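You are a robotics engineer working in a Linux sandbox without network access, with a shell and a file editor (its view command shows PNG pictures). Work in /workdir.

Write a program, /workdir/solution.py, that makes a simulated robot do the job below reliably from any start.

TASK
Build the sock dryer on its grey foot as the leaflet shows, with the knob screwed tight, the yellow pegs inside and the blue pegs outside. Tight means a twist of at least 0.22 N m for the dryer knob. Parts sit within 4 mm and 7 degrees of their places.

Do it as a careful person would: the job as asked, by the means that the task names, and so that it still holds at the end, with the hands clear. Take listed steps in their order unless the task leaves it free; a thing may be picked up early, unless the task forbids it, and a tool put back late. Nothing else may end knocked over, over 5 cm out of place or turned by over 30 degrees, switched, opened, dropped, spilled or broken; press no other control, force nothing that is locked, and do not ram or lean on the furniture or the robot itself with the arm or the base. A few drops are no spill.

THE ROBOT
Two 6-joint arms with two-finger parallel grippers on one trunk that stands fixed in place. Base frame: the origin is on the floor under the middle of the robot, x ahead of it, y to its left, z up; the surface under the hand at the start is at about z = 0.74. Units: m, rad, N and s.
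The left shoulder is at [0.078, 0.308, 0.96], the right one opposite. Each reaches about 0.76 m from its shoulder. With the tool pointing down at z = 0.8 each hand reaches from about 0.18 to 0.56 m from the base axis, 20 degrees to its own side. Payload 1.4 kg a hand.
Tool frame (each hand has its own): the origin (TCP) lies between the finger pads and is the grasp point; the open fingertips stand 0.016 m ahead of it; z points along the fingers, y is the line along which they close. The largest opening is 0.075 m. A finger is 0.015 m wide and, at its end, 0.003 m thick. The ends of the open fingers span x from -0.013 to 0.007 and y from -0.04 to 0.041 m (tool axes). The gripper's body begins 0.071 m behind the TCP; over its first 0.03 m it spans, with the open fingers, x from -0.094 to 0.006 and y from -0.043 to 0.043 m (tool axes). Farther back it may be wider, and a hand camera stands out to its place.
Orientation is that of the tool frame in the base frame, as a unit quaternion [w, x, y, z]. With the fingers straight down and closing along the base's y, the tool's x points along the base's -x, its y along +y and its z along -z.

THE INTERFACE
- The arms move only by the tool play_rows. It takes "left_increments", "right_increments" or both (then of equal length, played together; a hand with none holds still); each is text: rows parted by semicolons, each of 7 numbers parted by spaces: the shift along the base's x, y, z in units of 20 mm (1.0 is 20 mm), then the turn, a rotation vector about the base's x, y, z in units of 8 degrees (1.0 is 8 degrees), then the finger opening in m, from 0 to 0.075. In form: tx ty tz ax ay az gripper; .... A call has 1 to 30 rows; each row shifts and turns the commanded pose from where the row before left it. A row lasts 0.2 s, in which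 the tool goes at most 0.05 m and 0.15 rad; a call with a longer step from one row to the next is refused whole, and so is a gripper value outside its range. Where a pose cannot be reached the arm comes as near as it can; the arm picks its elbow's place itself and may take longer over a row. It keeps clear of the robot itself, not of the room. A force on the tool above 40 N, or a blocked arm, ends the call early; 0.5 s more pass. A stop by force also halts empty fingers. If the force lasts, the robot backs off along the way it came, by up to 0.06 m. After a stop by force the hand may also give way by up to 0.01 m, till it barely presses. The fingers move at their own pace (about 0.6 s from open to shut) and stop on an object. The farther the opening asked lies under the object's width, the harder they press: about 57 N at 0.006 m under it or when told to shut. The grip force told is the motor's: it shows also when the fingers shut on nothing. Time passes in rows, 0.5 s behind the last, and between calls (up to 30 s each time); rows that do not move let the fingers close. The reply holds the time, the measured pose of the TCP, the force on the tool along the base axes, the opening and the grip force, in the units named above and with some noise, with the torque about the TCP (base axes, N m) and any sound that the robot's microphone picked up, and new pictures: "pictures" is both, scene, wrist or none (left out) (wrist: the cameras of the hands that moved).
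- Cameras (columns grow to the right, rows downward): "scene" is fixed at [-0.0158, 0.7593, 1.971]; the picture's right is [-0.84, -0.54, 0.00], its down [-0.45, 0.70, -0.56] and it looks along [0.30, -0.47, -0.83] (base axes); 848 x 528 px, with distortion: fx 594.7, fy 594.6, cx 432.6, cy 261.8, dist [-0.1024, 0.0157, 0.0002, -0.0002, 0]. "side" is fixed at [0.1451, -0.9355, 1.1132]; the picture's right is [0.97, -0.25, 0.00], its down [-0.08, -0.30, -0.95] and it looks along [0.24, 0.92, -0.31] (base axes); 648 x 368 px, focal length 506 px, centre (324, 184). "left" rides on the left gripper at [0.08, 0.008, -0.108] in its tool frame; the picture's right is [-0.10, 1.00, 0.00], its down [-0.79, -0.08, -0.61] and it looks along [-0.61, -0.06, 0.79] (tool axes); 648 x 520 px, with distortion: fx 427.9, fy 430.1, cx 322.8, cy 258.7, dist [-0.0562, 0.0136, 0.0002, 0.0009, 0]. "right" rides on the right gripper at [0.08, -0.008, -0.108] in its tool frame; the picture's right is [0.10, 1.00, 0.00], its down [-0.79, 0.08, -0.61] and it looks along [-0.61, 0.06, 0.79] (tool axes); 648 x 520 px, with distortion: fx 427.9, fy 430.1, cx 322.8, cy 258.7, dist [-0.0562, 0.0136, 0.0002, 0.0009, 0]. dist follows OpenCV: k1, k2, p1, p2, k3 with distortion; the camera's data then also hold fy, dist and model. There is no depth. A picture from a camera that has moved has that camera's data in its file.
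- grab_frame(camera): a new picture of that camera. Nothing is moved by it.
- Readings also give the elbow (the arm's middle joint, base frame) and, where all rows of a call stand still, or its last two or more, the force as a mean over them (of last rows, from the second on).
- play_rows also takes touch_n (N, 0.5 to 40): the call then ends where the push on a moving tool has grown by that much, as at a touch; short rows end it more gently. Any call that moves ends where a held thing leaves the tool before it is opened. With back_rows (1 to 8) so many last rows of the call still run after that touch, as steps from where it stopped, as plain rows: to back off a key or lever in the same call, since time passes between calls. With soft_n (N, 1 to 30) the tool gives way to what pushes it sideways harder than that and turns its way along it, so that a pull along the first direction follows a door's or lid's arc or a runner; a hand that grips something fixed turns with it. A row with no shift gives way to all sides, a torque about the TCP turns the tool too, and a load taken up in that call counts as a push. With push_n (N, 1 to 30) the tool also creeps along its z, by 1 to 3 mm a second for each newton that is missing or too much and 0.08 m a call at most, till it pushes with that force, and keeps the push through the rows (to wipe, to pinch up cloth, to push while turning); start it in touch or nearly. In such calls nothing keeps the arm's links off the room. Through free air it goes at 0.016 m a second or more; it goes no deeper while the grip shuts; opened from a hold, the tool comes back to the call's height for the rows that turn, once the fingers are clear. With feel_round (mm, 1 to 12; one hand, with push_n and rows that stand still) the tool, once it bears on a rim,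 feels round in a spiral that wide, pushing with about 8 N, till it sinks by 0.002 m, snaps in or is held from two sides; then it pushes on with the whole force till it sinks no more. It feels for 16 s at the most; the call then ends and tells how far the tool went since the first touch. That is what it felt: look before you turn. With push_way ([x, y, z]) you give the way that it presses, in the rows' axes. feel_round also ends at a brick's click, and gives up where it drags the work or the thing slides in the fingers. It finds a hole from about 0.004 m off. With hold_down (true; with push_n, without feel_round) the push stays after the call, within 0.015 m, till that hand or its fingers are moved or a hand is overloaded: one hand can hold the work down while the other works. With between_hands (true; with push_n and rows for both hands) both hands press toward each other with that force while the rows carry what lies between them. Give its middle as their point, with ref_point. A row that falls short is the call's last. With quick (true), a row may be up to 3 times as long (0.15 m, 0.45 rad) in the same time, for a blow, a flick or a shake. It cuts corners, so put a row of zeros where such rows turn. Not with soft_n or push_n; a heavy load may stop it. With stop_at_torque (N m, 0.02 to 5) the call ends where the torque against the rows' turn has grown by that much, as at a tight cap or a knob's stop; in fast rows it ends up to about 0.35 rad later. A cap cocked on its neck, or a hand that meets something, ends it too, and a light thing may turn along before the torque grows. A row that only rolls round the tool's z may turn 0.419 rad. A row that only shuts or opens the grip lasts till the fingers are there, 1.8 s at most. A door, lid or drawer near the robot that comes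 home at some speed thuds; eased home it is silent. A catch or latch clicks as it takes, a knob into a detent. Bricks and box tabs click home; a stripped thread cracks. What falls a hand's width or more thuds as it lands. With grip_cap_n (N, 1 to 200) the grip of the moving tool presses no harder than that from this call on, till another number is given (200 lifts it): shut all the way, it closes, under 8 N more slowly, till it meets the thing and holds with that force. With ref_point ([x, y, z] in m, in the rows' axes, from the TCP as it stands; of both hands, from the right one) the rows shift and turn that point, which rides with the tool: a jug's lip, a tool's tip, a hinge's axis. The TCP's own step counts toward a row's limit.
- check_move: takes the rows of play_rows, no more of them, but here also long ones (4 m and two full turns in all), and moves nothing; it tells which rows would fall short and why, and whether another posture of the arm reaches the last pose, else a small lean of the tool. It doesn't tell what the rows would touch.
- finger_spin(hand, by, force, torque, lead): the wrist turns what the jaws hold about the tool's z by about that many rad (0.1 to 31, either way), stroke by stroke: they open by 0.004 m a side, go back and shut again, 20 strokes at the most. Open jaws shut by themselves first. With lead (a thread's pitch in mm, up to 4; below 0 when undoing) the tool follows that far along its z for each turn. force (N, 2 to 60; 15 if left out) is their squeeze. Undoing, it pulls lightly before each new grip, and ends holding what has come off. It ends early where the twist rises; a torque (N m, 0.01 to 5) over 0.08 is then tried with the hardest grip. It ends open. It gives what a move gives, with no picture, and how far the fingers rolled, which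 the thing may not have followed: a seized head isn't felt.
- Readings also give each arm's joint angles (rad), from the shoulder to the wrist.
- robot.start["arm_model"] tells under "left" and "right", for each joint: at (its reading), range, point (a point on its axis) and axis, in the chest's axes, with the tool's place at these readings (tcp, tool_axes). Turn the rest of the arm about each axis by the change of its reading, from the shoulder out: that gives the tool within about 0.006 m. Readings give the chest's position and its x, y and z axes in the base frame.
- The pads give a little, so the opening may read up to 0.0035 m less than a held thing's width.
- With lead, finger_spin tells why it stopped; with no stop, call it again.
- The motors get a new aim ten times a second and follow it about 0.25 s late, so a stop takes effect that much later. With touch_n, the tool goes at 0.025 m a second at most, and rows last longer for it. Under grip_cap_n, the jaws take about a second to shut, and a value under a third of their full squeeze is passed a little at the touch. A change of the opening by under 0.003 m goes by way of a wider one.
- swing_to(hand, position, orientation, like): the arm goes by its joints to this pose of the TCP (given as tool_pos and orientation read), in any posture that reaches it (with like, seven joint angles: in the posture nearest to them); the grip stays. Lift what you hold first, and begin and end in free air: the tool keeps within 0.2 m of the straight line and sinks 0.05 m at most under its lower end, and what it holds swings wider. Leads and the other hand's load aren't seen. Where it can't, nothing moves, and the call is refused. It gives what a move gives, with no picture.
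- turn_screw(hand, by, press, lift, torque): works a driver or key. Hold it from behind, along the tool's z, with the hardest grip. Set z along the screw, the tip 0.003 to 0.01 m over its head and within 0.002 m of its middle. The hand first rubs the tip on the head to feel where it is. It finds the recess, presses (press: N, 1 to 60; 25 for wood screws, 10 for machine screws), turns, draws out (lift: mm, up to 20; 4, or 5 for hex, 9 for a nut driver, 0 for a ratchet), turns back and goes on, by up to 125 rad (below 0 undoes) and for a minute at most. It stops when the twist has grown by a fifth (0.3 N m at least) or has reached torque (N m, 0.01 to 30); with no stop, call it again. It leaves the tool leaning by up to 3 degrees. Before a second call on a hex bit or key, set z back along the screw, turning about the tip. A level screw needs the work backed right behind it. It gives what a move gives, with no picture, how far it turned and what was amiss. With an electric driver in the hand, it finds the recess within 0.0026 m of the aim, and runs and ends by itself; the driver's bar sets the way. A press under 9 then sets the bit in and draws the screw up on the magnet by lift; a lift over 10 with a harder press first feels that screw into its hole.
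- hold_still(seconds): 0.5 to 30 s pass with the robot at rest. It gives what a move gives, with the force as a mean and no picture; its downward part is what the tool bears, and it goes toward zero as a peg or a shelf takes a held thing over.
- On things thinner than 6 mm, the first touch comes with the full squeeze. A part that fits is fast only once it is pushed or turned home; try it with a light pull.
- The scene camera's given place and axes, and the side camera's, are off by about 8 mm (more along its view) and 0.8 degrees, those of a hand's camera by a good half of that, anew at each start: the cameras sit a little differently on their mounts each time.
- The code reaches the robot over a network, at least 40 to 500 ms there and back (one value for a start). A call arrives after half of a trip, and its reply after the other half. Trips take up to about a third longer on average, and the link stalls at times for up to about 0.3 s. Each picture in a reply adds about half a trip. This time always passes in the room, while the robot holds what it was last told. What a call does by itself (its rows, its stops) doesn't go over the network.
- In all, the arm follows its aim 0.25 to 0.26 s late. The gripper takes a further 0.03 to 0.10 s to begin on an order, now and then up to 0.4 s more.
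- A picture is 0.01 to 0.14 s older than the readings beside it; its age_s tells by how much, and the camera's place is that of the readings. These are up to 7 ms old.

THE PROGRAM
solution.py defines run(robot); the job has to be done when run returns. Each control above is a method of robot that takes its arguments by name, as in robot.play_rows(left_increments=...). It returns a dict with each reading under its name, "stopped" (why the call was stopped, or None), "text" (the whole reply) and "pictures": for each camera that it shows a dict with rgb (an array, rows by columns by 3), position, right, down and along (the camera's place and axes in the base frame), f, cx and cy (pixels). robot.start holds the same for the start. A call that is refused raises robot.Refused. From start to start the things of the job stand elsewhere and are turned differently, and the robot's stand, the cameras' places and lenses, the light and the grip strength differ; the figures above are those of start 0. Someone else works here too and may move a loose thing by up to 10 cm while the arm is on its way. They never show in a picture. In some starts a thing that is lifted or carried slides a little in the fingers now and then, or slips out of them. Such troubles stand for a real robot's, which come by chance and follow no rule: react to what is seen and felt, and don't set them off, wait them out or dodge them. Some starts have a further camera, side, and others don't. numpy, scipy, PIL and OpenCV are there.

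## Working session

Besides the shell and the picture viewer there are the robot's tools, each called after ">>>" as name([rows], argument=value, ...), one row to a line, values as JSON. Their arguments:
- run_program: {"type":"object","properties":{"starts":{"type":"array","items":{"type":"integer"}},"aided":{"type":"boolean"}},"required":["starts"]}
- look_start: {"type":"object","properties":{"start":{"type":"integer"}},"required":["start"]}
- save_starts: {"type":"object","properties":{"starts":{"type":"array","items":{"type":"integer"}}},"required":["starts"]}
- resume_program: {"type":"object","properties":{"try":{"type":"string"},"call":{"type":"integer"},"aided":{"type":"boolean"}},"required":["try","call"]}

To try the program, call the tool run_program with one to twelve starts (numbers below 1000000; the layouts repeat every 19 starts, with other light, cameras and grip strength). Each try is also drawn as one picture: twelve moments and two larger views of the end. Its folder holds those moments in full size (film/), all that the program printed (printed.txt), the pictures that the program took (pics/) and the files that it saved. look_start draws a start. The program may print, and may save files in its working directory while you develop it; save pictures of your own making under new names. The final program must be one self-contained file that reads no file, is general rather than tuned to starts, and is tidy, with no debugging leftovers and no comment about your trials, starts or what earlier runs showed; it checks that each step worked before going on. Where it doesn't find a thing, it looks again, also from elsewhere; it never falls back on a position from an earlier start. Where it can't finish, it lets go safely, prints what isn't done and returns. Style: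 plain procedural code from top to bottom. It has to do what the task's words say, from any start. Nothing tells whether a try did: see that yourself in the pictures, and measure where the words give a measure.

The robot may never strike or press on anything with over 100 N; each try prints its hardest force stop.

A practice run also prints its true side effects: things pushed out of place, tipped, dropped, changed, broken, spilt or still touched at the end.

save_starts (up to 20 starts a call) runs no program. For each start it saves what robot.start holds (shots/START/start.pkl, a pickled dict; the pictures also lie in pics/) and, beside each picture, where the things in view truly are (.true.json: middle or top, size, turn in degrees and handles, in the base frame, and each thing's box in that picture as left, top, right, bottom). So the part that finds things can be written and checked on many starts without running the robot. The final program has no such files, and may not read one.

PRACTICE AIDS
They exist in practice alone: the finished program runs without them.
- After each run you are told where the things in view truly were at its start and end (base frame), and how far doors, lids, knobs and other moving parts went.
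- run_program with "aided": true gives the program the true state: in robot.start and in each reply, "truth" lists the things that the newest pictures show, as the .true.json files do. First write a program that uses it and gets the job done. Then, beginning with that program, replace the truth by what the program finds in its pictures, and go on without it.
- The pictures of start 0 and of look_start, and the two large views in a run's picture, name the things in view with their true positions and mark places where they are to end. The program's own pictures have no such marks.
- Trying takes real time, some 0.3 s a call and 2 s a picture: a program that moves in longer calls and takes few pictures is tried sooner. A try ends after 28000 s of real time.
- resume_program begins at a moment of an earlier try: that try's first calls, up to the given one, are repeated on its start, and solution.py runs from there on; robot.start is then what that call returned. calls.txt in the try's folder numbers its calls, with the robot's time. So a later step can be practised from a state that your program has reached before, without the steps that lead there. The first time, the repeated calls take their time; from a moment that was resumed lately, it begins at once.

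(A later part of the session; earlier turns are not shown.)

>>> run_program(starts=[70,71,72,73,74,75,76,77,78,79,80,81])

```text
start 70: the program ran to its end; ended at 1221 s after 682 calls; force stops 0; side effects: none; picture: runs/022_start70/film.png
truly, at the start (base frame, m): dryer foot middle [0.385, 0.147, 0.766], turned 41.0 degrees; drip dish middle [0.389, 0.435, 0.753], turned -97.0 degrees; square post middle [0.58, 0.392, 0.855], turned -83.0 degrees; dryer hub middle [0.68, 0.53, 0.751], turned 62.0 degrees; dryer arm middle [0.285, -0.212, 0.759], turned -101.0 degrees; yellow sock peg middle [0.527, -0.155, 0.788], turned -88.0 degrees; blue sock peg middle [0.574, -0.153, 0.788], turned -88.0 degrees; dryer arm middle [0.433, -0.032, 0.749], turned 177.0 degrees; yellow sock peg middle [0.528, -0.201, 0.788], turned -88.0 degrees; blue sock peg middle [0.576, -0.199, 0.788], turned -88.0 degrees; dryer arm middle [0.379, -0.23, 0.759], turned -101.0 degrees; yellow sock peg middle [0.577, -0.245, 0.788], turned -88.0 degrees; blue sock peg middle [0.529, -0.247, 0.788], turned -88.0 degrees; dryer arm middle [0.427, -0.238, 0.759], turned -101.0 degrees; yellow sock peg middle [0.579, -0.291, 0.788], turned -88.0 degrees; blue sock peg middle [0.531, -0.293, 0.788], turned -88.0 degrees
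truly, at the end (base frame, m): dryer foot middle [0.3, 0.03, 0.766], turned -2.0 degrees; drip dish middle [0.299, 0.029, 0.771], turned -101.0 degrees; square post middle [0.3, 0.03, 0.865], turned 178.0 degrees; dryer hub middle [0.3, 0.03, 0.944], turned -3.0 degrees; dryer arm middle [0.365, 0.022, 0.95], turned -8.0 degrees; dryer arm middle [0.304, 0.096, 0.95], turned 87.0 degrees; yellow sock peg middle [0.238, 0.03, 0.945], turned 0.0 degrees; dryer arm middle [0.234, 0.031, 0.95], turned -180.0 degrees; blue sock peg middle [0.198, 0.03, 0.945], turned -1.0 degrees; dryer arm middle [0.296, -0.036, 0.95], turned -93.0 degrees; dryer knob middle [0.3, 0.03, 0.974], turned 77.0 degrees; yellow collar middle [0.388, -0.52, 0.751], turned -90.0 degrees; purple collar middle [0.388, -0.59, 0.751], turned -90.0 degrees; blue collar middle [0.388, -0.66, 0.751], turned -90.0 degrees; arm rest middle [0.355, -0.229, 0.752], turned -101.0 degrees; purple bottle middle [0.518, -0.51, 0.786], turned -88.0 degrees
step end calls 682 cpu 103 troubles 1

start 71: the program ran to its end; ended at 1544 s after 795 calls; force stops 0; side effects: none; picture: runs/022_start71/film.png
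truly, at the start (base frame, m): dryer foot middle [0.336, 0.098, 0.766], turned -158.0 degrees; drip dish middle [0.267, 0.354, 0.753], turned -89.0 degrees; square post middle [0.462, 0.257, 0.855], turned -102.0 degrees; dryer hub middle [0.442, 0.423, 0.751], turned 31.0 degrees; dryer arm middle [0.249, -0.079, 0.749], turned 6.0 degrees; yellow sock peg middle [0.391, -0.178, 0.788], turned -90.0 degrees; blue sock peg middle [0.439, -0.178, 0.788], turned -90.0 degrees; dryer arm middle [0.203, -0.266, 0.759], turned -95.0 degrees; yellow sock peg middle [0.391, -0.224, 0.788], turned -90.0 degrees; blue sock peg middle [0.439, -0.224, 0.788], turned -90.0 degrees; dryer arm middle [0.486, -0.072, 0.749], turned 5.0 degrees; yellow sock peg middle [0.439, -0.27, 0.788], turned -90.0 degrees; blue sock peg middle [0.391, -0.27, 0.788], turned -90.0 degrees; dryer arm middle [0.603, -0.347, 0.749], turned 135.0 degrees; yellow sock peg middle [0.439, -0.316, 0.788], turned -90.0 degrees; blue sock peg middle [0.391, -0.316, 0.788], turned -90.0 degrees
truly, at the end (base frame, m): dryer foot middle [0.285, 0.025, 0.766], turned 180.0 degrees; drip dish middle [0.285, 0.025, 0.771], turned -92.0 degrees; square post middle [0.285, 0.025, 0.865], turned -90.0 degrees; dryer hub middle [0.285, 0.025, 0.944], turned -91.0 degrees; dryer arm middle [0.219, 0.027, 0.95], turned 178.0 degrees; yellow sock peg middle [0.223, 0.026, 0.945], turned -3.0 degrees; blue sock peg middle [0.286, 0.127, 0.945], turned -90.0 degrees; dryer arm middle [0.35, 0.023, 0.95], turned -2.0 degrees; yellow sock peg middle [0.286, -0.037, 0.945], turned -89.0 degrees; blue sock peg middle [0.386, 0.021, 0.945], turned -2.0 degrees; dryer arm middle [0.286, -0.041, 0.95], turned -88.0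 degrees; yellow sock peg middle [0.346, 0.023, 0.945], turned -3.0 degrees; blue sock peg middle [0.287, -0.077, 0.945], turned -89.0 degrees; dryer arm middle [0.285, 0.091, 0.95], turned 90.0 degrees; yellow sock peg middle [0.285, 0.087, 0.945], turned 89.0 degrees; blue sock peg middle [0.183, 0.028, 0.945], turned -2.0 degrees
step end calls 795 cpu 161 troubles 3

start 72: the program ran to its end; ended at 1460 s after 763 calls; force stops 0; side effects: none; picture: runs/022_start72/film.png
truly, at the start (base frame, m): dryer foot middle [0.456, -0.092, 0.766], turned 89.0 degrees; drip dish middle [0.282, 0.287, 0.753], turned -94.0 degrees; square post middle [0.476, 0.22, 0.855], turned -97.0 degrees; dryer hub middle [0.275, 0.073, 0.751], turned 13.0 degrees; dryer arm middle [0.341, -0.083, 0.749], turned -93.0 degrees; yellow sock peg middle [0.421, -0.239, 0.788], turned -88.0 degrees; blue sock peg middle [0.469, -0.237, 0.788], turned -88.0 degrees; dryer arm middle [0.188, -0.051, 0.749], turned -65.0 degrees; yellow sock peg middle [0.423, -0.285, 0.788], turned -88.0 degrees; blue sock peg middle [0.471, -0.283, 0.788], turned -88.0 degrees; dryer arm middle [0.547, -0.423, 0.749], turned 33.0 degrees; yellow sock peg middle [0.473, -0.329, 0.788], turned -88.0 degrees; blue sock peg middle [0.425, -0.331, 0.788], turned -88.0 degrees; dryer arm middle [0.317, -0.465, 0.749], turned -149.0 degrees; yellow sock peg middle [0.474, -0.375, 0.788], turned -88.0 degrees; blue sock peg middle [0.427, -0.377, 0.788], turned -88.0 degrees
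truly, at the end (base frame, m): dryer foot middle [0.292, 0.016, 0.766], turned 87.0 degrees; drip dish middle [0.292, 0.016, 0.771], turned -6.0 degrees; square post middle [0.292, 0.016, 0.865], turned 177.0 degrees; dryer hub middle [0.292, 0.015, 0.944], turned -4.0 degrees; dryer arm middle [0.287, -0.05, 0.95], turned -94.0 degrees; yellow sock peg middle [0.296, 0.077, 0.945], turned -94.0 degrees; blue sock peg middle [0.299, 0.117, 0.945], turned -93.0 degrees; dryer arm middle [0.226, 0.02, 0.95], turned 177.0 degrees; yellow sock peg middle [0.354, 0.011, 0.945], turned -3.0 degrees; blue sock peg middle [0.394, 0.009, 0.945], turned -3.0 degrees; dryer arm middle [0.358, 0.011, 0.95], turned -3.0 degrees; yellow sock peg middle [0.23, 0.02, 0.945], turned -4.0 degrees; blue sock peg middle [0.285, -0.086, 0.945], turned 87.0 degrees; dryer arm middle [0.297, 0.081, 0.95], turned 86.0 degrees; yellow sock peg middle [0.287, -0.046, 0.945], turned 86.0 degrees; blue sock peg middle [0.19, 0.022, 0.945], turned -5.0 degrees
step end calls 763 cpu 129 troubles 2

start 73: the program ran to its end; ended at 1430 s after 762 calls; force stops 0; side effects: none; picture: runs/022_start73/film.png
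truly, at the start (base frame, m): dryer foot middle [0.432, -0.027, 0.766], turned -98.0 degrees; drip dish middle [0.334, 0.234, 0.753], turned -86.0 degrees; square post middle [0.523, 0.158, 0.855], turned -94.0 degrees; dryer hub middle [0.511, 0.314, 0.751], turned -165.0 degrees; dryer arm middle [0.422, -0.152, 0.749], turned -165.0 degrees; yellow sock peg middle [0.467, -0.271, 0.788], turned -84.0 degrees; blue sock peg middle [0.515, -0.266, 0.788], turned -84.0 degrees; dryer arm middle [0.273, -0.014, 0.749], turned 23.0 degrees; yellow sock peg middle [0.472, -0.317, 0.788], turned -84.0 degrees; blue sock peg middle [0.52, -0.312, 0.788], turned -84.0 degrees; dryer arm middle [0.306, -0.361, 0.759], turned -71.0 degrees; yellow sock peg middle [0.525, -0.358, 0.788], turned -84.0 degrees; blue sock peg middle [0.477, -0.363, 0.788], turned -84.0 degrees; dryer arm middle [0.351, -0.346, 0.759], turned -71.0 degrees; yellow sock peg middle [0.53, -0.403, 0.788], turned -84.0 degrees; blue sock peg middle [0.482, -0.408, 0.788], turned -84.0 degrees
truly, at the end (base frame, m): dryer foot middle [0.298, 0.023, 0.766], turned -89.0 degrees; drip dish middle [0.297, 0.023, 0.771], turned -79.0 degrees; square post middle [0.298, 0.024, 0.865], turned -179.0 degrees; dryer hub middle [0.298, 0.023, 0.944], turned 91.0 degrees; dryer arm middle [0.232, 0.023, 0.95], turned -180.0 degrees; yellow sock peg middle [0.298, 0.085, 0.945], turned 91.0 degrees; blue sock peg middle [0.4, 0.021, 0.945], turned 1.0 degrees; dryer arm middle [0.301, -0.042, 0.95], turned -86.0 degrees; yellow sock peg middle [0.359, 0.022, 0.945], turned -1.0 degrees; blue sock peg middle [0.196, 0.023, 0.945], turned -1.0 degrees; dryer arm middle [0.363, 0.022, 0.95], turned -1.0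 degrees; yellow sock peg middle [0.235, 0.023, 0.945], turned -2.0 degrees; blue sock peg middle [0.298, 0.125, 0.945], turned 90.0 degrees; dryer arm middle [0.298, 0.089, 0.95], turned 90.0 degrees; yellow sock peg middle [0.301, -0.038, 0.945], turned 94.0 degrees; blue sock peg middle [0.304, -0.078, 0.945], turned 93.0 degrees
step end calls 762 cpu 141 troubles 2

start 74: the program ran to its end; ended at 2020 s after 1091 calls; force stops 0; side effects: none; picture: runs/022_start74/film.png
truly, at the start (base frame, m): dryer foot middle [0.411, 0.066, 0.766], turned -157.0 degrees; drip dish middle [0.275, 0.326, 0.753], turned -81.0 degrees; square post middle [0.481, 0.246, 0.855], turned -93.0 degrees; dryer hub middle [0.464, 0.382, 0.751], turned -91.0 degrees; dryer arm middle [0.237, -0.404, 0.749], turned -1.0 degrees; yellow sock peg middle [0.402, -0.166, 0.788], turned -93.0 degrees; blue sock peg middle [0.45, -0.168, 0.788], turned -93.0 degrees; dryer arm middle [0.201, -0.145, 0.749], turned -1.0 degrees; yellow sock peg middle [0.399, -0.212, 0.788], turned -93.0 degrees; blue sock peg middle [0.447, -0.214, 0.788], turned -93.0 degrees; dryer arm middle [0.427, -0.504, 0.749], turned 58.0 degrees; yellow sock peg middle [0.445, -0.26, 0.788], turned -93.0 degrees; blue sock peg middle [0.397, -0.257, 0.788], turned -93.0 degrees; dryer arm middle [0.325, -0.296, 0.759], turned -90.0 degrees; yellow sock peg middle [0.442, -0.306, 0.788], turned -93.0 degrees; blue sock peg middle [0.394, -0.303, 0.788], turned -93.0 degrees
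truly, at the end (base frame, m): dryer foot middle [0.306, 0.024, 0.766], turned 179.0 degrees; drip dish middle [0.305, 0.025, 0.771], turned -82.0 degrees; square post middle [0.306, 0.024, 0.865], turned -2.0 degrees; dryer hub middle [0.306, 0.024, 0.944], turned -92.0 degrees; dryer arm middle [0.309, 0.09, 0.95], turned 88.0 degrees; yellow sock peg middle [0.243, 0.026, 0.945], turned -4.0 degrees; blue sock peg middle [0.204, 0.028, 0.945], turned -4.0 degrees; dryer arm middle [0.371, 0.021, 0.95], turned -3.0 degrees; yellow sock peg middle [0.303, -0.038, 0.945], turned -91.0 degrees; blue sock peg middle [0.309, 0.126, 0.945], turned -92.0 degrees; dryer arm middle [0.24, 0.027, 0.95], turned 178.0 degrees; yellow sock peg middle [0.309, 0.086, 0.945], turned -92.0 degrees; blue sock peg middle [0.302, -0.078, 0.945], turned -91.0 degrees; dryer arm middle [0.303, -0.042, 0.95], turned -92.0 degrees; yellow sock peg middle [0.368, 0.021, 0.945], turned -2.0 degrees; blue sock peg middle [0.408, 0.019, 0.945], turned -2.0 degrees
step end calls 1091 cpu 191 troubles 7

start 75: the program ran to its end; ended at 1203 s after 693 calls; force stops 0; side effects: none; picture: runs/022_start75/film.png
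truly, at the start (base frame, m): dryer foot middle [0.447, 0.067, 0.766], turned -110.0 degrees; drip dish middle [0.333, 0.31, 0.753], turned -90.0 degrees; square post middle [0.512, 0.265, 0.855], turned -82.0 degrees; dryer hub middle [0.545, 0.386, 0.751], turned 27.0 degrees; dryer arm middle [0.296, -0.349, 0.749], turned -5.0 degrees; yellow sock peg middle [0.506, -0.214, 0.788], turned -85.0 degrees; blue sock peg middle [0.554, -0.21, 0.788], turned -85.0 degrees; dryer arm middle [0.376, -0.131, 0.749], turned 103.0 degrees; yellow sock peg middle [0.511, -0.26, 0.788], turned -85.0 degrees; blue sock peg middle [0.559, -0.256, 0.788], turned -85.0 degrees; dryer arm middle [0.372, -0.319, 0.759], turned -120.0 degrees; yellow sock peg middle [0.563, -0.301, 0.788], turned -85.0 degrees; blue sock peg middle [0.515, -0.306, 0.788], turned -85.0 degrees; dryer arm middle [0.304, 0.079, 0.749], turned -108.0 degrees; yellow sock peg middle [0.567, -0.347, 0.788], turned -85.0 degrees; blue sock peg middle [0.52, -0.352, 0.788], turned -85.0 degrees
truly, at the end (base frame, m): dryer foot middle [0.296, 0.045, 0.766], turned -91.0 degrees; drip dish middle [0.296, 0.046, 0.771], turned -2.0 degrees; square post middle [0.296, 0.045, 0.865], turned 179.0 degrees; dryer hub middle [0.296, 0.045, 0.944], turned -2.0 degrees; dryer arm middle [0.231, 0.048, 0.95], turned 178.0 degrees; yellow sock peg middle [0.293, -0.017, 0.945], turned -95.0 degrees; blue sock peg middle [0.194, 0.049, 0.945], turned -2.0 degrees; dryer arm middle [0.299, 0.111, 0.95], turned 88.0 degrees; yellow sock peg middle [0.358, 0.042, 0.945], turned -3.0 degrees; blue sock peg middle [0.398, 0.04, 0.945], turned -3.0 degrees; dryer arm middle [0.293, -0.021, 0.95], turned -93.0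 degrees; yellow sock peg middle [0.299, 0.107, 0.945], turned -93.0 degrees; blue sock peg middle [0.301, 0.147, 0.945], turned 89.0 degrees; dryer arm middle [0.362, 0.041, 0.95], turned -3.0 degrees; yellow sock peg middle [0.234, 0.048, 0.945], turned -2.0 degrees; blue sock peg middle [0.292, -0.057, 0.945], turned 87.0 degrees
step end calls 693 cpu 124 troubles 3

start 76: the program ran to its end; ended at 1423 s after 686 calls; force stops 0; side effects: none; picture: runs/022_start76/film.png
truly, at the start (base frame, m): dryer foot middle [0.355, -0.033, 0.766], turned 170.0 degrees; drip dish middle [0.382, 0.398, 0.753], turned -97.0 degrees; square post middle [0.536, 0.207, 0.855], turned -96.0 degrees; dryer hub middle [0.607, 0.376, 0.751], turned 139.0 degrees; dryer arm middle [0.357, -0.398, 0.746], turned -96.0 degrees; yellow sock peg middle [0.514, -0.186, 0.788], turned -102.0 degrees; blue sock peg middle [0.561, -0.196, 0.788], turned -102.0 degrees; dryer arm middle [0.491, 0.091, 0.749], turned 71.0 degrees; yellow sock peg middle [0.504, -0.231, 0.788], turned -102.0 degrees; blue sock peg middle [0.551, -0.241, 0.788], turned -102.0 degrees; dryer arm middle [0.307, -0.246, 0.759], turned -89.0 degrees; yellow sock peg middle [0.542, -0.286, 0.788], turned -102.0 degrees; blue sock peg middle [0.495, -0.276, 0.788], turned -102.0 degrees; dryer arm middle [0.373, 0.107, 0.749], turned 69.0 degrees; yellow sock peg middle [0.532, -0.331, 0.788], turned -102.0 degrees; blue sock peg middle [0.485, -0.321, 0.788], turned -102.0 degrees
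truly, at the end (base frame, m): dryer foot middle [0.294, 0.027, 0.766], turned 180.0 degrees; drip dish middle [0.294, 0.028, 0.771], turned -11.0 degrees; square post middle [0.294, 0.027, 0.865], turned -90.0 degrees; dryer hub middle [0.294, 0.027, 0.944], turned 89.0 degrees; dryer arm middle [0.359, 0.024, 0.95], turned -3.0 degrees; yellow sock peg middle [0.232, 0.027, 0.945], turned 0.0 degrees; blue sock peg middle [0.396, 0.023, 0.945], turned -2.0 degrees; dryer arm middle [0.294, 0.093, 0.95], turned 90.0 degrees; yellow sock peg middle [0.291, -0.035, 0.945], turned -92.0 degrees; blue sock peg middle [0.192, 0.028, 0.945], turned 0.0 degrees; dryer arm middle [0.291, -0.038, 0.95], turned -93.0 degrees; yellow sock peg middle [0.294, 0.089, 0.945], turned -91.0 degrees; blue sock peg middle [0.29, -0.075, 0.945], turned -92.0 degrees; dryer arm middle [0.228, 0.028, 0.95], turned 180.0 degrees; yellow sock peg middle [0.355, 0.025, 0.945], turned -3.0 degrees; blue sock peg middle [0.294, 0.129, 0.945], turned -91.0 degrees
step end calls 686 cpu 204 troubles 1

start 77: the program ran to its end; ended at 1221 s after 689 calls; force stops 0; side effects: none; picture: runs/022_start77/film.png
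truly, at the start (base frame, m): dryer foot middle [0.344, 0.102, 0.766], turned 12.0 degrees; drip dish middle [0.319, 0.38, 0.753], turned -85.0 degrees; square post middle [0.538, 0.398, 0.855], turned -109.0 degrees; dryer hub middle [0.536, 0.276, 0.751], turned -140.0 degrees; dryer arm middle [0.232, -0.213, 0.759], turned -106.0 degrees; yellow sock peg middle [0.505, -0.101, 0.788], turned -103.0 degrees; blue sock peg middle [0.551, -0.112, 0.788], turned -103.0 degrees; dryer arm middle [0.404, -0.102, 0.749], turned -133.0 degrees; yellow sock peg middle [0.494, -0.146, 0.788], turned -103.0 degrees; blue sock peg middle [0.541, -0.157, 0.788], turned -103.0 degrees; dryer arm middle [0.324, -0.241, 0.759], turned -106.0 degrees; yellow sock peg middle [0.53, -0.202, 0.788], turned -103.0 degrees; blue sock peg middle [0.483, -0.191, 0.788], turned -103.0 degrees; dryer arm middle [0.368, -0.048, 0.749], turned 30.0 degrees; yellow sock peg middle [0.519, -0.247, 0.788], turned -103.0 degrees; blue sock peg middle [0.473, -0.235, 0.788], turned -103.0 degrees
truly, at the end (base frame, m): dryer foot middle [0.29, 0.031, 0.766], turned -1.0 degrees; drip dish middle [0.29, 0.03, 0.771], turned -85.0 degrees; square post middle [0.29, 0.031, 0.865], turned 179.0 degrees; dryer hub middle [0.29, 0.031, 0.944], turned 178.0 degrees; dryer arm middle [0.356, 0.028, 0.95], turned -1.0 degrees; yellow sock peg middle [0.228, 0.031, 0.945], turned 0.0 degrees; blue sock peg middle [0.392, 0.027, 0.945], turned 0.0 degrees; dryer arm middle [0.224, 0.031, 0.95], turned -179.0 degrees; yellow sock peg middle [0.284, -0.031, 0.945], turned -94.0 degrees; blue sock peg middle [0.295, 0.132, 0.945], turned -92.0 degrees; dryer arm middle [0.284, -0.034, 0.95], turned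 -97.0 degrees; yellow sock peg middle [0.293, 0.093, 0.945], turned -92.0 degrees; blue sock peg middle [0.28, -0.071, 0.945], turned -96.0 degrees; dryer arm middle [0.293, 0.096, 0.95], turned 88.0 degrees; yellow sock peg middle [0.352, 0.029, 0.945], turned -1.0 degrees; blue sock peg middle [0.188, 0.03, 0.945], turned -1.0 degrees
step end calls 689 cpu 121 troubles 1

start 78: the program ran to its end; ended at 1320 s after 705 calls; force stops 0; side effects: none; picture: runs/022_start78/film.png
truly, at the start (base frame, m): dryer foot middle [0.455, 0.058, 0.766], turned 142.0 degrees; drip dish middle [0.318, 0.337, 0.753], turned -94.0 degrees; square post middle [0.539, 0.274, 0.855], turned -75.0 degrees; dryer hub middle [0.501, 0.397, 0.751], turned 36.0 degrees; dryer arm middle [0.22, -0.305, 0.759], turned -86.0 degrees; yellow sock peg middle [0.487, -0.135, 0.788], turned -102.0 degrees; blue sock peg middle [0.534, -0.145, 0.788], turned -102.0 degrees; dryer arm middle [0.268, -0.301, 0.759], turned -86.0 degrees; yellow sock peg middle [0.477, -0.18, 0.788], turned -102.0 degrees; blue sock peg middle [0.524, -0.19, 0.788], turned -102.0 degrees; dryer arm middle [0.257, -0.049, 0.749], turned -162.0 degrees; yellow sock peg middle [0.515, -0.235, 0.788], turned -102.0 degrees; blue sock peg middle [0.468, -0.225, 0.788], turned -102.0 degrees; dryer arm middle [0.285, -0.141, 0.749], turned 167.0 degrees; yellow sock peg middle [0.506, -0.28, 0.788], turned -102.0 degrees; blue sock peg middle [0.459, -0.27, 0.788], turned -102.0 degrees
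truly, at the end (base frame, m): dryer foot middle [0.291, 0.022, 0.766], turned 180.0 degrees; drip dish middle [0.291, 0.023, 0.771], turned -6.0 degrees; square post middle [0.291, 0.022, 0.865], turned 180.0 degrees; dryer hub middle [0.291, 0.022, 0.944], turned -1.0 degrees; dryer arm middle [0.357, 0.021, 0.95], turned -1.0 degrees; yellow sock peg middle [0.353, 0.021, 0.945], turned -1.0 degrees; blue sock peg middle [0.393, 0.02, 0.945], turned 0.0 degrees; dryer arm middle [0.289, -0.044, 0.95], turned -91.0 degrees; yellow sock peg middle [0.295, 0.084, 0.945], turned -95.0 degrees; blue sock peg middle [0.288, -0.08, 0.945], turned -92.0 degrees; dryer arm middle [0.296, 0.087, 0.95], turned 85.0 degrees; yellow sock peg middle [0.229, 0.023, 0.945], turned 0.0 degrees; blue sock peg middle [0.299, 0.124, 0.945], turned -93.0 degrees; dryer arm middle [0.225, 0.023, 0.95], turned 180.0 degrees; yellow sock peg middle [0.289, -0.04, 0.945], turned -92.0 degrees; blue sock peg middle [0.189, 0.023, 0.945], turned 0.0 degrees
step end calls 705 cpu 105 troubles 0

start 79: the program ran to its end; ended at 1204 s after 665 calls; force stops 0; side effects: none; picture: runs/022_start79/film.png
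truly, at the start (base frame, m): dryer foot middle [0.319, 0.019, 0.766], turned 94.0 degrees; drip dish middle [0.269, 0.45, 0.753], turned -95.0 degrees; square post middle [0.475, 0.347, 0.855], turned -111.0 degrees; dryer hub middle [0.654, 0.347, 0.751], turned 57.0 degrees; dryer arm middle [0.2, -0.202, 0.759], turned -74.0 degrees; yellow sock peg middle [0.429, -0.114, 0.788], turned -95.0 degrees; blue sock peg middle [0.477, -0.118, 0.788], turned -95.0 degrees; dryer arm middle [0.246, -0.188, 0.759], turned -74.0 degrees; yellow sock peg middle [0.424, -0.16, 0.788], turned -95.0 degrees; blue sock peg middle [0.472, -0.164, 0.788], turned -95.0 degrees; dryer arm middle [0.386, 0.171, 0.749], turned 32.0 degrees; yellow sock peg middle [0.468, -0.21, 0.788], turned -95.0 degrees; blue sock peg middle [0.42, -0.205, 0.788], turned -95.0 degrees; dryer arm middle [0.424, -0.346, 0.749], turned 169.0 degrees; yellow sock peg middle [0.464, -0.256, 0.788], turned -95.0 degrees; blue sock peg middle [0.416, -0.251, 0.788], turned -95.0 degrees
truly, at the end (base frame, m): dryer foot middle [0.292, 0.0, 0.766], turned 88.0 degrees; drip dish middle [0.292, 0.0, 0.771], turned -91.0 degrees; square post middle [0.292, -0.001, 0.865], turned 178.0 degrees; dryer hub middle [0.292, -0.001, 0.944], turned -2.0 degrees; dryer arm middle [0.358, -0.004, 0.95], turned -3.0 degrees; yellow sock peg middle [0.289, -0.063, 0.945], turned -93.0 degrees; blue sock peg middle [0.191, 0.006, 0.945], turned -4.0 degrees; dryer arm middle [0.289, -0.066, 0.95], turned -93.0 degrees; yellow sock peg middle [0.354, -0.004, 0.945], turned -2.0 degrees; blue sock peg middle [0.296, 0.102, 0.945], turned -92.0 degrees; dryer arm middle [0.295, 0.065, 0.95], turned 88.0 degrees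; yellow sock peg middle [0.295, 0.061, 0.945], turned -92.0 degrees; blue sock peg middle [0.287, -0.103, 0.945], turned -93.0 degrees; dryer arm middle [0.227, 0.003, 0.95], turned 176.0 degrees; yellow sock peg middle [0.23, 0.003, 0.945], turned -4.0 degrees; blue sock peg middle [0.394, -0.006, 0.945], turned 177.0 degrees
step end calls 665 cpu 157 troubles 1

start 80: the program ran to its end; ended at 1421 s after 718 calls; force stops 0; side effects: none; picture: runs/022_start80/film.png
truly, at the start (base frame, m): dryer foot middle [0.4, 0.062, 0.766], turned -10.0 degrees; drip dish middle [0.265, 0.402, 0.753], turned -94.0 degrees; square post middle [0.516, 0.271, 0.855], turned -62.0 degrees; dryer hub middle [0.592, 0.373, 0.751], turned -64.0 degrees; dryer arm middle [0.256, -0.421, 0.749], turned -4.0 degrees; yellow sock peg middle [0.413, -0.113, 0.788], turned -75.0 degrees; blue sock peg middle [0.459, -0.101, 0.788], turned -75.0 degrees; dryer arm middle [0.227, -0.078, 0.749], turned 80.0 degrees; yellow sock peg middle [0.425, -0.158, 0.788], turned -75.0 degrees; blue sock peg middle [0.471, -0.145, 0.788], turned -75.0 degrees; dryer arm middle [0.292, -0.256, 0.759], turned -88.0 degrees; yellow sock peg middle [0.483, -0.19, 0.788], turned -75.0 degrees; blue sock peg middle [0.437, -0.202, 0.788], turned -75.0 degrees; dryer arm middle [0.304, -0.118, 0.749], turned 71.0 degrees; yellow sock peg middle [0.495, -0.234, 0.788], turned -75.0 degrees; blue sock peg middle [0.449, -0.246, 0.788], turned -75.0 degrees
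truly, at the end (base frame, m): dryer foot middle [0.29, 0.02, 0.766], turned -1.0 degrees; drip dish middle [0.291, 0.021, 0.771], turned -5.0 degrees; square post middle [0.29, 0.02, 0.865], turned 179.0 degrees; dryer hub middle [0.29, 0.02, 0.944], turned 179.0 degrees; dryer arm middle [0.225, 0.019, 0.95], turned -178.0 degrees; yellow sock peg middle [0.292, 0.082, 0.945], turned -92.0 degrees; blue sock peg middle [0.293, 0.122, 0.945], turned -91.0 degrees; dryer arm middle [0.356, 0.016, 0.95], turned -5.0 degrees; yellow sock peg middle [0.289, -0.042, 0.945], turned -91.0 degrees; blue sock peg middle [0.392, 0.012, 0.945], turned -3.0 degrees; dryer arm middle [0.289, -0.046, 0.95], turned -91.0 degrees; yellow sock peg middle [0.352, 0.016, 0.945], turned -5.0 degrees; blue sock peg middle [0.188, 0.018, 0.945], turned 0.0 degrees; dryer arm middle [0.292, 0.086, 0.95], turned 89.0 degrees; yellow sock peg middle [0.228, 0.019, 0.945], turned 1.0 degrees; blue sock peg middle [0.288, -0.082, 0.945], turned -92.0 degrees
step end calls 718 cpu 111 troubles 0

start 81: the program ran to its end; ended at 1340 s after 692 calls; force stops 0; side effects: none; picture: runs/022_start81/film.png
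truly, at the start (base frame, m): dryer foot middle [0.344, 0.152, 0.766], turned -94.0 degrees; drip dish middle [0.331, 0.475, 0.753], turned -88.0 degrees; square post middle [0.534, 0.363, 0.855], turned -94.0 degrees; dryer hub middle [0.531, 0.488, 0.751], turned -86.0 degrees; dryer arm middle [0.204, 0.209, 0.749], turned 15.0 degrees; yellow sock peg middle [0.434, -0.032, 0.788], turned -102.0 degrees; blue sock peg middle [0.481, -0.042, 0.788], turned -102.0 degrees; dryer arm middle [0.23, -0.041, 0.749], turned 16.0 degrees; yellow sock peg middle [0.425, -0.077, 0.788], turned -102.0 degrees; blue sock peg middle [0.472, -0.087, 0.788], turned -102.0 degrees; dryer arm middle [0.26, -0.171, 0.759], turned -104.0 degrees; yellow sock peg middle [0.462, -0.132, 0.788], turned -102.0 degrees; blue sock peg middle [0.415, -0.122, 0.788], turned -102.0 degrees; dryer arm middle [0.307, -0.183, 0.759], turned -104.0 degrees; yellow sock peg middle [0.453, -0.177, 0.788], turned -102.0 degrees; blue sock peg middle [0.406, -0.167, 0.788], turned -102.0 degrees
truly, at the end (base frame, m): dryer foot middle [0.292, 0.038, 0.766], turned -91.0 degrees; drip dish middle [0.293, 0.038, 0.771], turned -88.0 degrees; square post middle [0.292, 0.038, 0.865], turned -91.0 degrees; dryer hub middle [0.292, 0.038, 0.944], turned 178.0 degrees; dryer arm middle [0.358, 0.035, 0.95], turned -1.0 degrees; yellow sock peg middle [0.297, 0.099, 0.945], turned -94.0 degrees; blue sock peg middle [0.3, 0.139, 0.945], turned -95.0 degrees; dryer arm middle [0.297, 0.103, 0.95], turned 85.0 degrees; yellow sock peg middle [0.29, -0.024, 0.945], turned -93.0 degrees; blue sock peg middle [0.191, 0.042, 0.945], turned -2.0 degrees; dryer arm middle [0.289, -0.028, 0.95], turned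 -92.0 degrees; yellow sock peg middle [0.23, 0.041, 0.945], turned -3.0 degrees; blue sock peg middle [0.288, -0.064, 0.945], turned -92.0 degrees; dryer arm middle [0.227, 0.041, 0.95], turned 178.0 degrees; yellow sock peg middle [0.355, 0.036, 0.945], turned -2.0 degrees; blue sock peg middle [0.395, 0.034, 0.945], turned -1.0 degrees
step end calls 692 cpu 138 troubles 0
```

```bash
cd /workdir; for s in 70 71 72 73 74 75 76 77 78 79 80 81; do echo "== $s: $(grep -E '^(trying|Not done|The sock)' runs/022_start$s/log.txt | sed 's/trying again: //' | tr '\n' '|')"; grep -E 'lead |check knob' runs/022_start$s/log.txt | tail -3 | cut -c1-70 | tr '\n' ' '; echo; grep -ciE 'crack|thud' runs/022_start$s/texts.txt; done; grep -n -i "knob" src/15_models.py
```

```text
== 70: the arm3 sits otherwise in the fingers than thought|The sock dryer is built.|
  lead 0.14 21.0 0.45 [0.28, 0.01, 0.44] [-0.1, -3.4, 4.6]   lead 0.15 25.9 0.54 [0.24, -0.11, 0.53] [-0.8, -2.8, 4.4]     check knob 93 73 [-0.5  0.1  1.7] 
0
== 71: the dish is not where it was|the arm3 sits otherwise in the fingers than thought|the arm1 is not where it was|The sock dryer is built.|
  lead 0.09 11.6 0.41 [0.36, -0.01, 0.39] [-1.4, -3.1, 3.9]   lead 0.10 15.3 0.47 [0.3, -0.08, 0.45] [-0.7, -3.0, 3.5]     check knob 88 64 [-0.2 -0.2  1. ] 
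0
== 72: the dish is not where it was|the arm2 sits otherwise in the fingers than thought|The sock dryer is built.|
  lead 0.12 18.4 0.37 [0.01, -0.06, 0.37] [-0.1, -1.2, 4.3]   lead 0.14 22.8 0.46 [0.05, -0.02, 0.45] [-0.5, -1.9, 3.1]     check knob 96 73 [-0.2  0.3  1.6] 
0
== 73: could not grip the arm0|the arm2 sits otherwise in the fingers than thought|The sock dryer is built.|
  lead 0.10 15.8 0.44 [0.09, 0.11, 0.43] [-0.3, -1.5, 3.4]   lead 0.12 19.3 0.51 [0.07, 0.03, 0.5] [-1.2, -1.3, 3.6]     check knob 88 62 [-0.1  0.2  1.5] 
0
== 74: the post does not go in|the post does not go in|the post does not go in|the post does not go in|the post is not where it was|the arm0 sits otherwise in the fingers than thought|the arm2 does not go in|The sock dryer is built.|
  lead 0.10 24.4 0.42 [0.05, -0.01, 0.41] [-0.3, -1.5, 2.2]   lead 0.12 28.2 0.45 [0.13, 0.04, 0.44] [-0.6, -2.6, 3.6]     check knob 91 71 [-0.2  0.3  1. ] 
0
== 75: the arm2 is not where it was|the arm2 sits otherwise in the fingers than thought|the arm2 sits otherwise in the fingers than thought|The sock dryer is built.|
  lead 0.10 18.0 0.38 [0.05, -0.01, 0.37] [-0.2, -2.2, 1.2]   lead 0.12 21.7 0.45 [0.05, -0.01, 0.44] [0.1, -2.2, 0.9]     check knob 89 78 [-0.4  0.   1.4] 
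0
== 76: the arm3 is not where it was|The sock dryer is built.|
  lead 0.10 17.6 0.43 [-0.04, 0.21, 0.42] [2.4, 0.6, 1.4]   lead 0.12 21.4 0.53 [0.0, 0.15, 0.51] [3.0, 0.5, 2.7]     check knob 90 61 [ 0.2 -0.1  1.4] 
0
== 77: the arm1 lies otherwise than thought|The sock dryer is built.|
  lead 0.09 14.2 0.40 [0.01, 0.01, 0.39] [-0.9, -1.3, 3.4]   lead 0.10 17.4 0.46 [0.08, 0.01, 0.45] [-1.8, -1.4, 4.9]     check knob 91 63 [-0.1 -0.1  1.1] 
0
== 78: The sock dryer is built.|
  lead 0.14 21.9 0.45 [0.13, -0.04, 0.44] [-0.5, -1.3, 1.9]   lead 0.15 26.5 0.58 [0.12, -0.05, 0.57] [-1.0, -1.7, 3.3]     check knob 90 66 [-0.2 -0.1  1.4] 
0
== 79: the arm3 was not seen in its place|The sock dryer is built.|
  lead 0.10 17.4 0.43 [0.19, -0.04, 0.42] [-0.3, -2.3, 3.7]   lead 0.12 21.3 0.52 [0.16, -0.04, 0.5] [-0.9, -3.0, 1.2]     check knob 90 69 [0.  0.2 1.1] 
0
== 80: The sock dryer is built.|
  lead 0.10 16.3 0.43 [0.07, -0.05, 0.41] [-0.4, -3.2, 0.5]   lead 0.12 20.4 0.52 [0.07, -0.06, 0.5] [-0.4, -3.4, -0.3]     check knob 98 75 [-0.2  0.   0.9] 
0
== 81: The sock dryer is built.|
  lead 0.10 18.5 0.36 [0.17, 0.0, 0.36] [0.4, -1.3, 3.8]   lead 0.12 21.8 0.47 [0.13, 0.0, 0.46] [-0.8, -1.4, 3.4]     check knob 92 63 [-0.3  0.1  1. ] 
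0
140:def draw_knob():
210:MODELS = dict(foot=draw_foot(), dish=draw_dish(), post=draw_post(), hub=draw_hub(), arm=draw_arm(), knob=draw_knob(),
```

View /workdir/runs/022_start70/film.png

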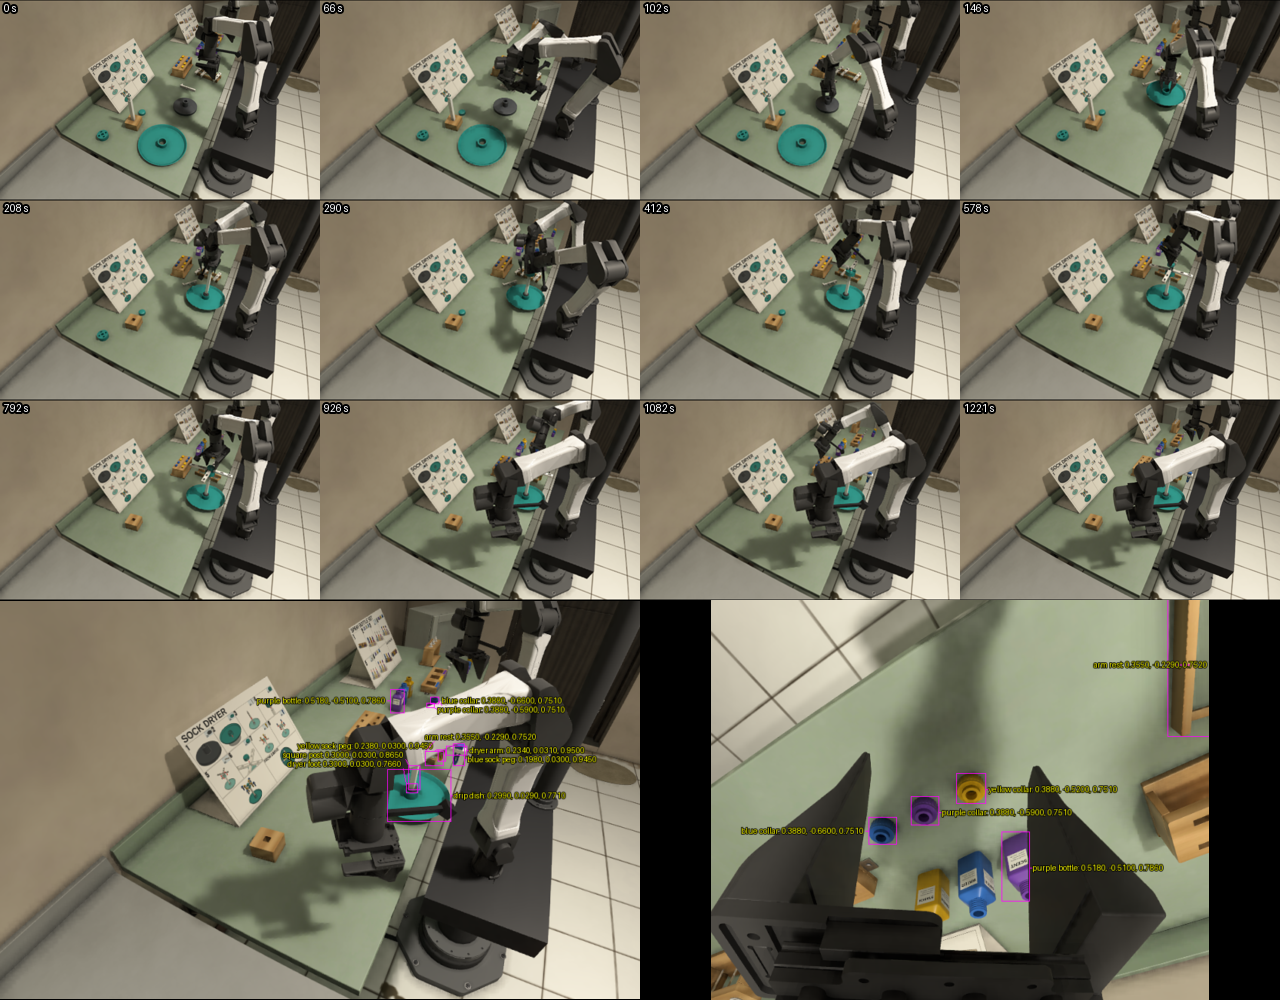

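```bash
cd /workdir && cat src/15_models.py | sed -n 1,213p
```

```text
# ---------------------------------------------------------------- drawings of the parts (mm)
# An edge row holds: point, direction, the normals of its two faces, rounding radius, type, colour.

CONVEX, ROUND, CONCAVE, SMOOTH = range(4)
TEAL, PLAIN, YELLOW, BLUE, WOOD = range(5)
CORNERS = np.array([[1, 1], [-1, 1], [-1, -1], [1, -1.0]])
FACES = np.array([[0, 1, 0], [-1, 0, 0], [0, -1, 0], [1, 0, 0.0]])


def line(a, b, face_a, face_b, count, radius=0, kind=CONVEX):
    a, b = np.array(a, float), np.array(b, float)
    margin = min(1 / norm(b - a), 0.2)
    s = margin + (1 - 2 * margin) * (np.arange(count) + 0.5) / count
    return np.c_[a + s[:, None] * (b - a), np.tile([*unit(b - a), *unit(face_a), *unit(face_b), radius, kind], (count, 1))]


def circle(r, z, face_a, face_b, count, radius=0, kind=CONVEX):
    """The faces are given as (outward, upward)."""
    angle = (np.arange(count) + 0.5) * 2 * np.pi / count
    out = np.c_[np.cos(angle), np.sin(angle), 0 * angle]
    return np.c_[out * r + UP * z, np.cross(UP, out), unit(out * face_a[0] + UP * face_a[1]),
                 unit(out * face_b[0] + UP * face_b[1]), np.tile([radius, kind], (count, 1))]


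def flanks(r, z0, z1, count):
    return np.vstack([line(UP * z0, UP * z1, [s, 0, 0], [s, 0, 0], count, r, ROUND) for s in (1, -1)])


def rectangle(middle, hx, hy, z):
    return np.c_[CORNERS * [hx, hy] + middle, [z] * 4]


def hole(middle, hx, hy, z, up=1, count=5):
    c = rectangle(middle, hx, hy, z)
    return np.vstack([line(c[i], c[(i + 1) % 4], UP * up, -FACES[i], count) for i in range(4)])


def column(levels, counts, bottom=0, top=0, radius=0):
    """Rectangular sections (hx, hy, z) from the bottom up; bottom and top give the points on each end edge."""
    rings = [rectangle((0, 0), hx - radius, hy - radius, z) for hx, hy, z in levels]
    rings[0][:, 2] += radius
    rings[-1][:, 2] -= radius
    faces = [[np.cross(a[(i + 1) % 4] - a[i], b[i] - a[i]) for i in range(4)] for a, b in zip(rings, rings[1:])]
    rows = []
    for i in range(4):
        rows += [line(a[i], b[i], f[i], f[i - 1], n, radius) for a, b, f, n in zip(rings, rings[1:], faces, counts)]
        rows += [line(rings[k][i], rings[k][(i + 1) % 4], faces[k][i], UP * up, n, radius)
                 for k, up, n in ((0, -1, bottom), (-1, 1, top)) if n]
    return np.vstack(rows)


def hull(points):
    """The bounding planes of a convex solid, in metres."""
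    return np.unique(ConvexHull(np.array(points, float)).equations.round(6), axis=0) * [1, 1, 1, MM]


def box(x, y, hx, hy, z0, z1, count):
    edges = column([(hx, hy, z0), (hx, hy, z1)], (3,), count, count)
    edges[:, :2] += x, y
    return edges


def block_corners(block):
    x, y, hx, hy, *levels = block
    angle = np.arange(16) * np.pi / 8
    outline = CORNERS * [hx, hy] + (x, y) if hy > 0 else np.c_[x + hx * np.cos(angle), y + hx * np.sin(angle)]
    return np.array([(*p, z) for p in outline for z in levels])


def make_model(colour, edges, blocks):
    """A block (x, y, hx, hy, z0, z1) is a box; with hy = 0 a drum of radius hx; with hy < 0 a ring with the bore -hy."""
    rows = np.vstack(edges)
    rows[:, [0, 1, 2, 12]] *= MM
    points = np.vstack([block_corners(b) * MM for b in blocks] or [rows[:, :3]])
    middle = (points.min(0) + points.max(0)) / 2
    return dict(edges=np.c_[rows, np.full(len(rows), colour)], solids=[hull(block_corners(b)) for b in blocks if b[3] >= 0],
                blocks=np.array(blocks, float) * MM, colour=colour, middle=middle, size=norm(points - middle).max())


def joined(model, others):
    """One model made of a model and others, given as (model, pose in the first one's frame)."""
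    edges, solids = [model['edges']], list(model['solids'])
    for other, T in others:
        E = other['edges'].copy()
        E[:, :3], E[:, 3:6] = carry(T, E[:, :3]), E[:, 3:6] @ T[:3, :3].T
        flat = E[:, 13] != ROUND
        E[flat, 6:12] = np.c_[E[flat, 6:9] @ T[:3, :3].T, E[flat, 9:12] @ T[:3, :3].T]
        edges.append(E)
        solids += [planes @ inv(T) for planes in other['solids']]
    return dict(model, edges=np.vstack(edges), solids=solids)


def draw_foot():
    return make_model(PLAIN, [circle(66.5, 15, (1, 0), (0, 1), 80, 3.5), circle(17, 52, (1, 0), (0, 1), 36),
                              flanks(17, 18.5, 52, 10), circle(17, 18.5, (1, 0), (0, 1), 24, kind=CONCAVE),
                              circle(70, 0, (1, 0), (0, -1), 50), hole((0, 0), 8.3, 8.3, 52, count=7)],
                      [(0, 0, 68, 0, 0, 18), (0, 0, 17, 0, 18, 52)])


def ring_solids(bore, r, z0, z1, count):
    piece = [(bore, 0), (bore, 1), (r, 0), (r, 1 / 3), (r, 2 / 3), (r, 1)]
    return [hull([turn(2, (k + s) * 2 * np.pi / count)[:3, 0] * out + UP * z for out, s in piece for z in (z0, z1)])
            for k in range(count)]


def draw_dish():
    model = make_model(TEAL, [circle(118.5, 14, (1, -0.6), (0, 1), 130), circle(106.5, 3.2, (-1, 0.6), (0, 1), 50, kind=CONCAVE),
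                              circle(23.15, 26, (1, 0), (0, 1), 50), circle(17.8, 26, (-1, 0), (0, 1), 40),
                              circle(23.15, 3.2, (1, 0), (0, 1), 30, kind=CONCAVE), flanks(23.15, 3.2, 26, 6)],
                       [(0, 0, 23.1, 0, 3, 26), (0, 0, 118, 0, 0, 3), (0, 0, 118.5, -108, 0, 14)])
    return dict(model, solids=ring_solids(18.7, 23.1, 0, 26, 10) + ring_solids(23, 118, 0, 3, 6))


def draw_post():
    return make_model(PLAIN, [column([(6, 6, 0), (8, 8, 2), (8, 8, 177)], (1, 45), 3, 5),
                              column([(6, 6, 177), (6, 6, 194), (4.7, 4.7, 196)], (6, 1), top=3), flanks(3.5, 196, 216, 5)],
                      [(0, 0, 8, 8, 2, 177), (0, 0, 6, 6, 177, 195), (0, 0, 3.5, 0, 195, 218)])


def draw_hub():
    pockets = [hole((s * 18.1, 0), 3.9, 4.9, 22, count=4) for s in (1, -1)]
    pockets += [hole((0, s * 18.1), 4.9, 3.9, 22, count=4) for s in (1, -1)]
    return make_model(TEAL, [circle(28, 22, (1, 0), (0, 1), 56), circle(28, 0, (1, 0), (0, -1), 56), flanks(28, 0, 22, 7),
                             hole((0, 0), 6.25, 6.25, 22), hole((0, 0), 6.25, 6.25, 0, -1), *pockets], [(0, 0, 28, 0, 0, 22)])


def draw_arm():
    """The origin is where the tenon leaves the bar; x runs outward along the bar."""
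    edges = [column([(1.7, 2.4, -20), (3.6, 4.45, -15.7), (3.6, 4.45, 0)], (2, 6), bottom=2)]
    for z, up in ((0, -1), (10, 1)):
        edges += [line([-4, s * 9, z], [99, s * 9, z], UP * up, [0, s, 0], 26) for s in (1, -1)]
        edges += [line([x, -6, z], [x, 6, z], UP * up, [s, 0, 0], 5) for x, s in ((-7, -1), (102, 1))]
        edges += [hole((x * 1000, 0), 8.37, 4.91, z, up) for x in SLOTS]
    edges += [line([x, k * 6, 0], [x, k * 6, 10], [s, 0, 0], [0, k, 0], 4, 3) for x, s in ((-4, -1), (99, 1)) for k in (1, -1)]
    return make_model(PLAIN, edges, [(47.5, 0, 53.7, 9, 0, 10), (0, 0, 3.6, 4.45, -19, 0)])


def draw_knob():
    dome = np.array([(18.8, 13), (13, 16.4), (6, 17.7), (0, 18)])
    faces = np.diff(dome, axis=0)[:, ::-1] * [1, -1]
    edges = [circle(19.6, 0, (1, 0), (0, -1), 44), flanks(19.6, 0, 10, 6), circle(18.8, 10, (1, 0), (1, 0.5), 30, kind=CONCAVE),
             circle(*dome[0], (1, 0), faces[0], 56), circle(*dome[1], *faces[:2], 44, kind=SMOOTH), circle(*dome[2], *faces[1:], 22, kind=SMOOTH)]
    model = make_model(TEAL, edges, [(0, 0, 19.5, 0, 0, 10), (0, 0, 18.2, 0, 10, 13), (0, 0, 7, 0, 13, 17)])
    model['solids'][2] = hull([way * r + UP * (z - 0.2) for r, z in dome for way in turn(2, np.arange(16) * np.pi / 8)[:, :3, 0]])
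    return model


def draw_peg_head(colour):
    return make_model(colour, [column([(11.25, 6.9, 0), (11.25, 6.9, 12)], (4,), 6, 6, 2.5)], [(0, 0, 10.4, 6.1, 0.8, 11.2)])


def draw_peg(colour):
    """The origin is in the middle of the head's underside; x runs along the head."""
    edges = [draw_peg_head(colour)['edges'][:, :14] / [MM, MM, MM, *[1] * 9, MM, 1],
             column([(2.9, 3.95, -52), (5.6, 3.95, -43.5), (7.7, 4, -11)], (5, 14), bottom=6),
             column([(7.7, 4.25, -11), (7.7, 4.25, 0)], (4,))]
    edges += [line([-4.8, s * 4.25, -11], [4.8, s * 4.25, -11], [0, s, 0], -UP, 6) for s in (1, -1)]
    return make_model(colour, edges, [(0, 0, 10.4, 6.1, 0.8, 11.2), (0, 0, 7.5, 3.9, -14, 1), (0, 0, 5.5, 3.9, -43, -14),
                                      (0, 0, 2.8, 3.9, -52, -43)])


def draw_stand():
    return make_model(WOOD, [box(0, 0, 105, 42, 54.5, 68, 14), box(0, 0, 105, 53, 0, 7.7, 10)],
                      [(0, 0, 105, 42, 0, 68), (0, 0, 105, 53, 0, 7.7)])


def draw_rack():
    rails = [(0, s * 30, 90, 5, 0, 23.5) for s in (1, -1)]
    bars = [(s * 83, 0, 5, 25, 0, 8) for s in (1, -1)]
    return make_model(WOOD, [box(*rail, 14) for rail in rails], rails + bars)


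def draw_block():
    return make_model(WOOD, [box(0, 0, 35, 35, 0, 45, 10)], [(0, 0, 35, 35, 0, 45)])


def draw_leaflet():
    """The origin is in the middle of its lower edge; it leans back along x."""
    edges = [line([0, -213, 2], [0, 213, 2], [-1, 0, 0.55], -UP, 60)]
    edges += [line([0, s * 213, 2], [82, s * 213, 150], [-1, 0, 0.55], [0, s, 0], 25) for s in (1, -1)]
    steps = ((-3, 0, 40), (18, 40, 90), (45, 90, 160), (83, 160, 280))
    return make_model(PLAIN, edges, [((x + 175) / 2, 0, (175 - x) / 2, 216, z0, z1) for x, z0, z1 in steps])


def draw_fingers(width):
    """The outline of the fingers as their own camera sees it."""
    outline = [(6.16, 24.68, -53.31), (5.94, 7.43, -11.63), (5.73, 2.6, 16.13), (5.21, 0, 15.59),
               (-5.13, 0, 15.62), (-17.66, 0, 1.51), (-45.11, 1.85, -29)]
    edges = []
    for s in (1, -1):
        points = [(x, s * (width / MM / 2 + t), z) for x, t, z in outline]
        edges += [line(a, b, [1, 0, 0], [1, 0, 0], n) for a, b, n in zip(points, points[1:], (20, 14, 3, 5, 10, 10))]
    return make_model(PLAIN, edges, [])


def gripper_solids(width):
    return [s - np.c_[np.zeros((len(s), 3)), s[:, 1] * side * width / 2] for s, side in zip(GRIPPER, (1, -1, 0))]


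FINGER = [(5.7, 0, 16), (5.7, 2.6, 16), (-5.1, 0, 16), (-5.1, 2.6, 16), (6.2, 0, -56), (6.2, 26, -56), (-68, 0, -56), (-68, 26, -56)]
GRIPPER = [hull(np.array(FINGER) * [1, s, 1]) for s in (1, -1)] + [hull(list(itertools.product((-94, 10), (-68, 68), (-55, -90))))]
PLATE = (-30, 0, 192, 437, 796, 862)   # the robot's own
PLATE_SOLIDS = [hull(block_corners(PLATE))]
SLOTS = (0.0441, 0.0841)
STAND_PLACES = [shift([x, y, 0.068]) for y in (-0.024, 0.024) for x in (-0.069, -0.023, 0.023, 0.069)]
STAND_PEGS = ['yellow', 'yellow', 'blue', 'blue', 'blue', 'blue', 'yellow', 'yellow']
POST_IN_BLOCK = shift(UP * 0.006)
MODELS = dict(foot=draw_foot(), dish=draw_dish(), post=draw_post(), hub=draw_hub(), arm=draw_arm(), knob=draw_knob(),
              yellow=draw_peg(YELLOW), blue=draw_peg(BLUE), stand=draw_stand(), rack=draw_rack(), block=draw_block(),
              leaflet=draw_leaflet())
HEADS = dict(yellow=draw_peg_head(YELLOW), blue=draw_peg_head(BLUE))
```

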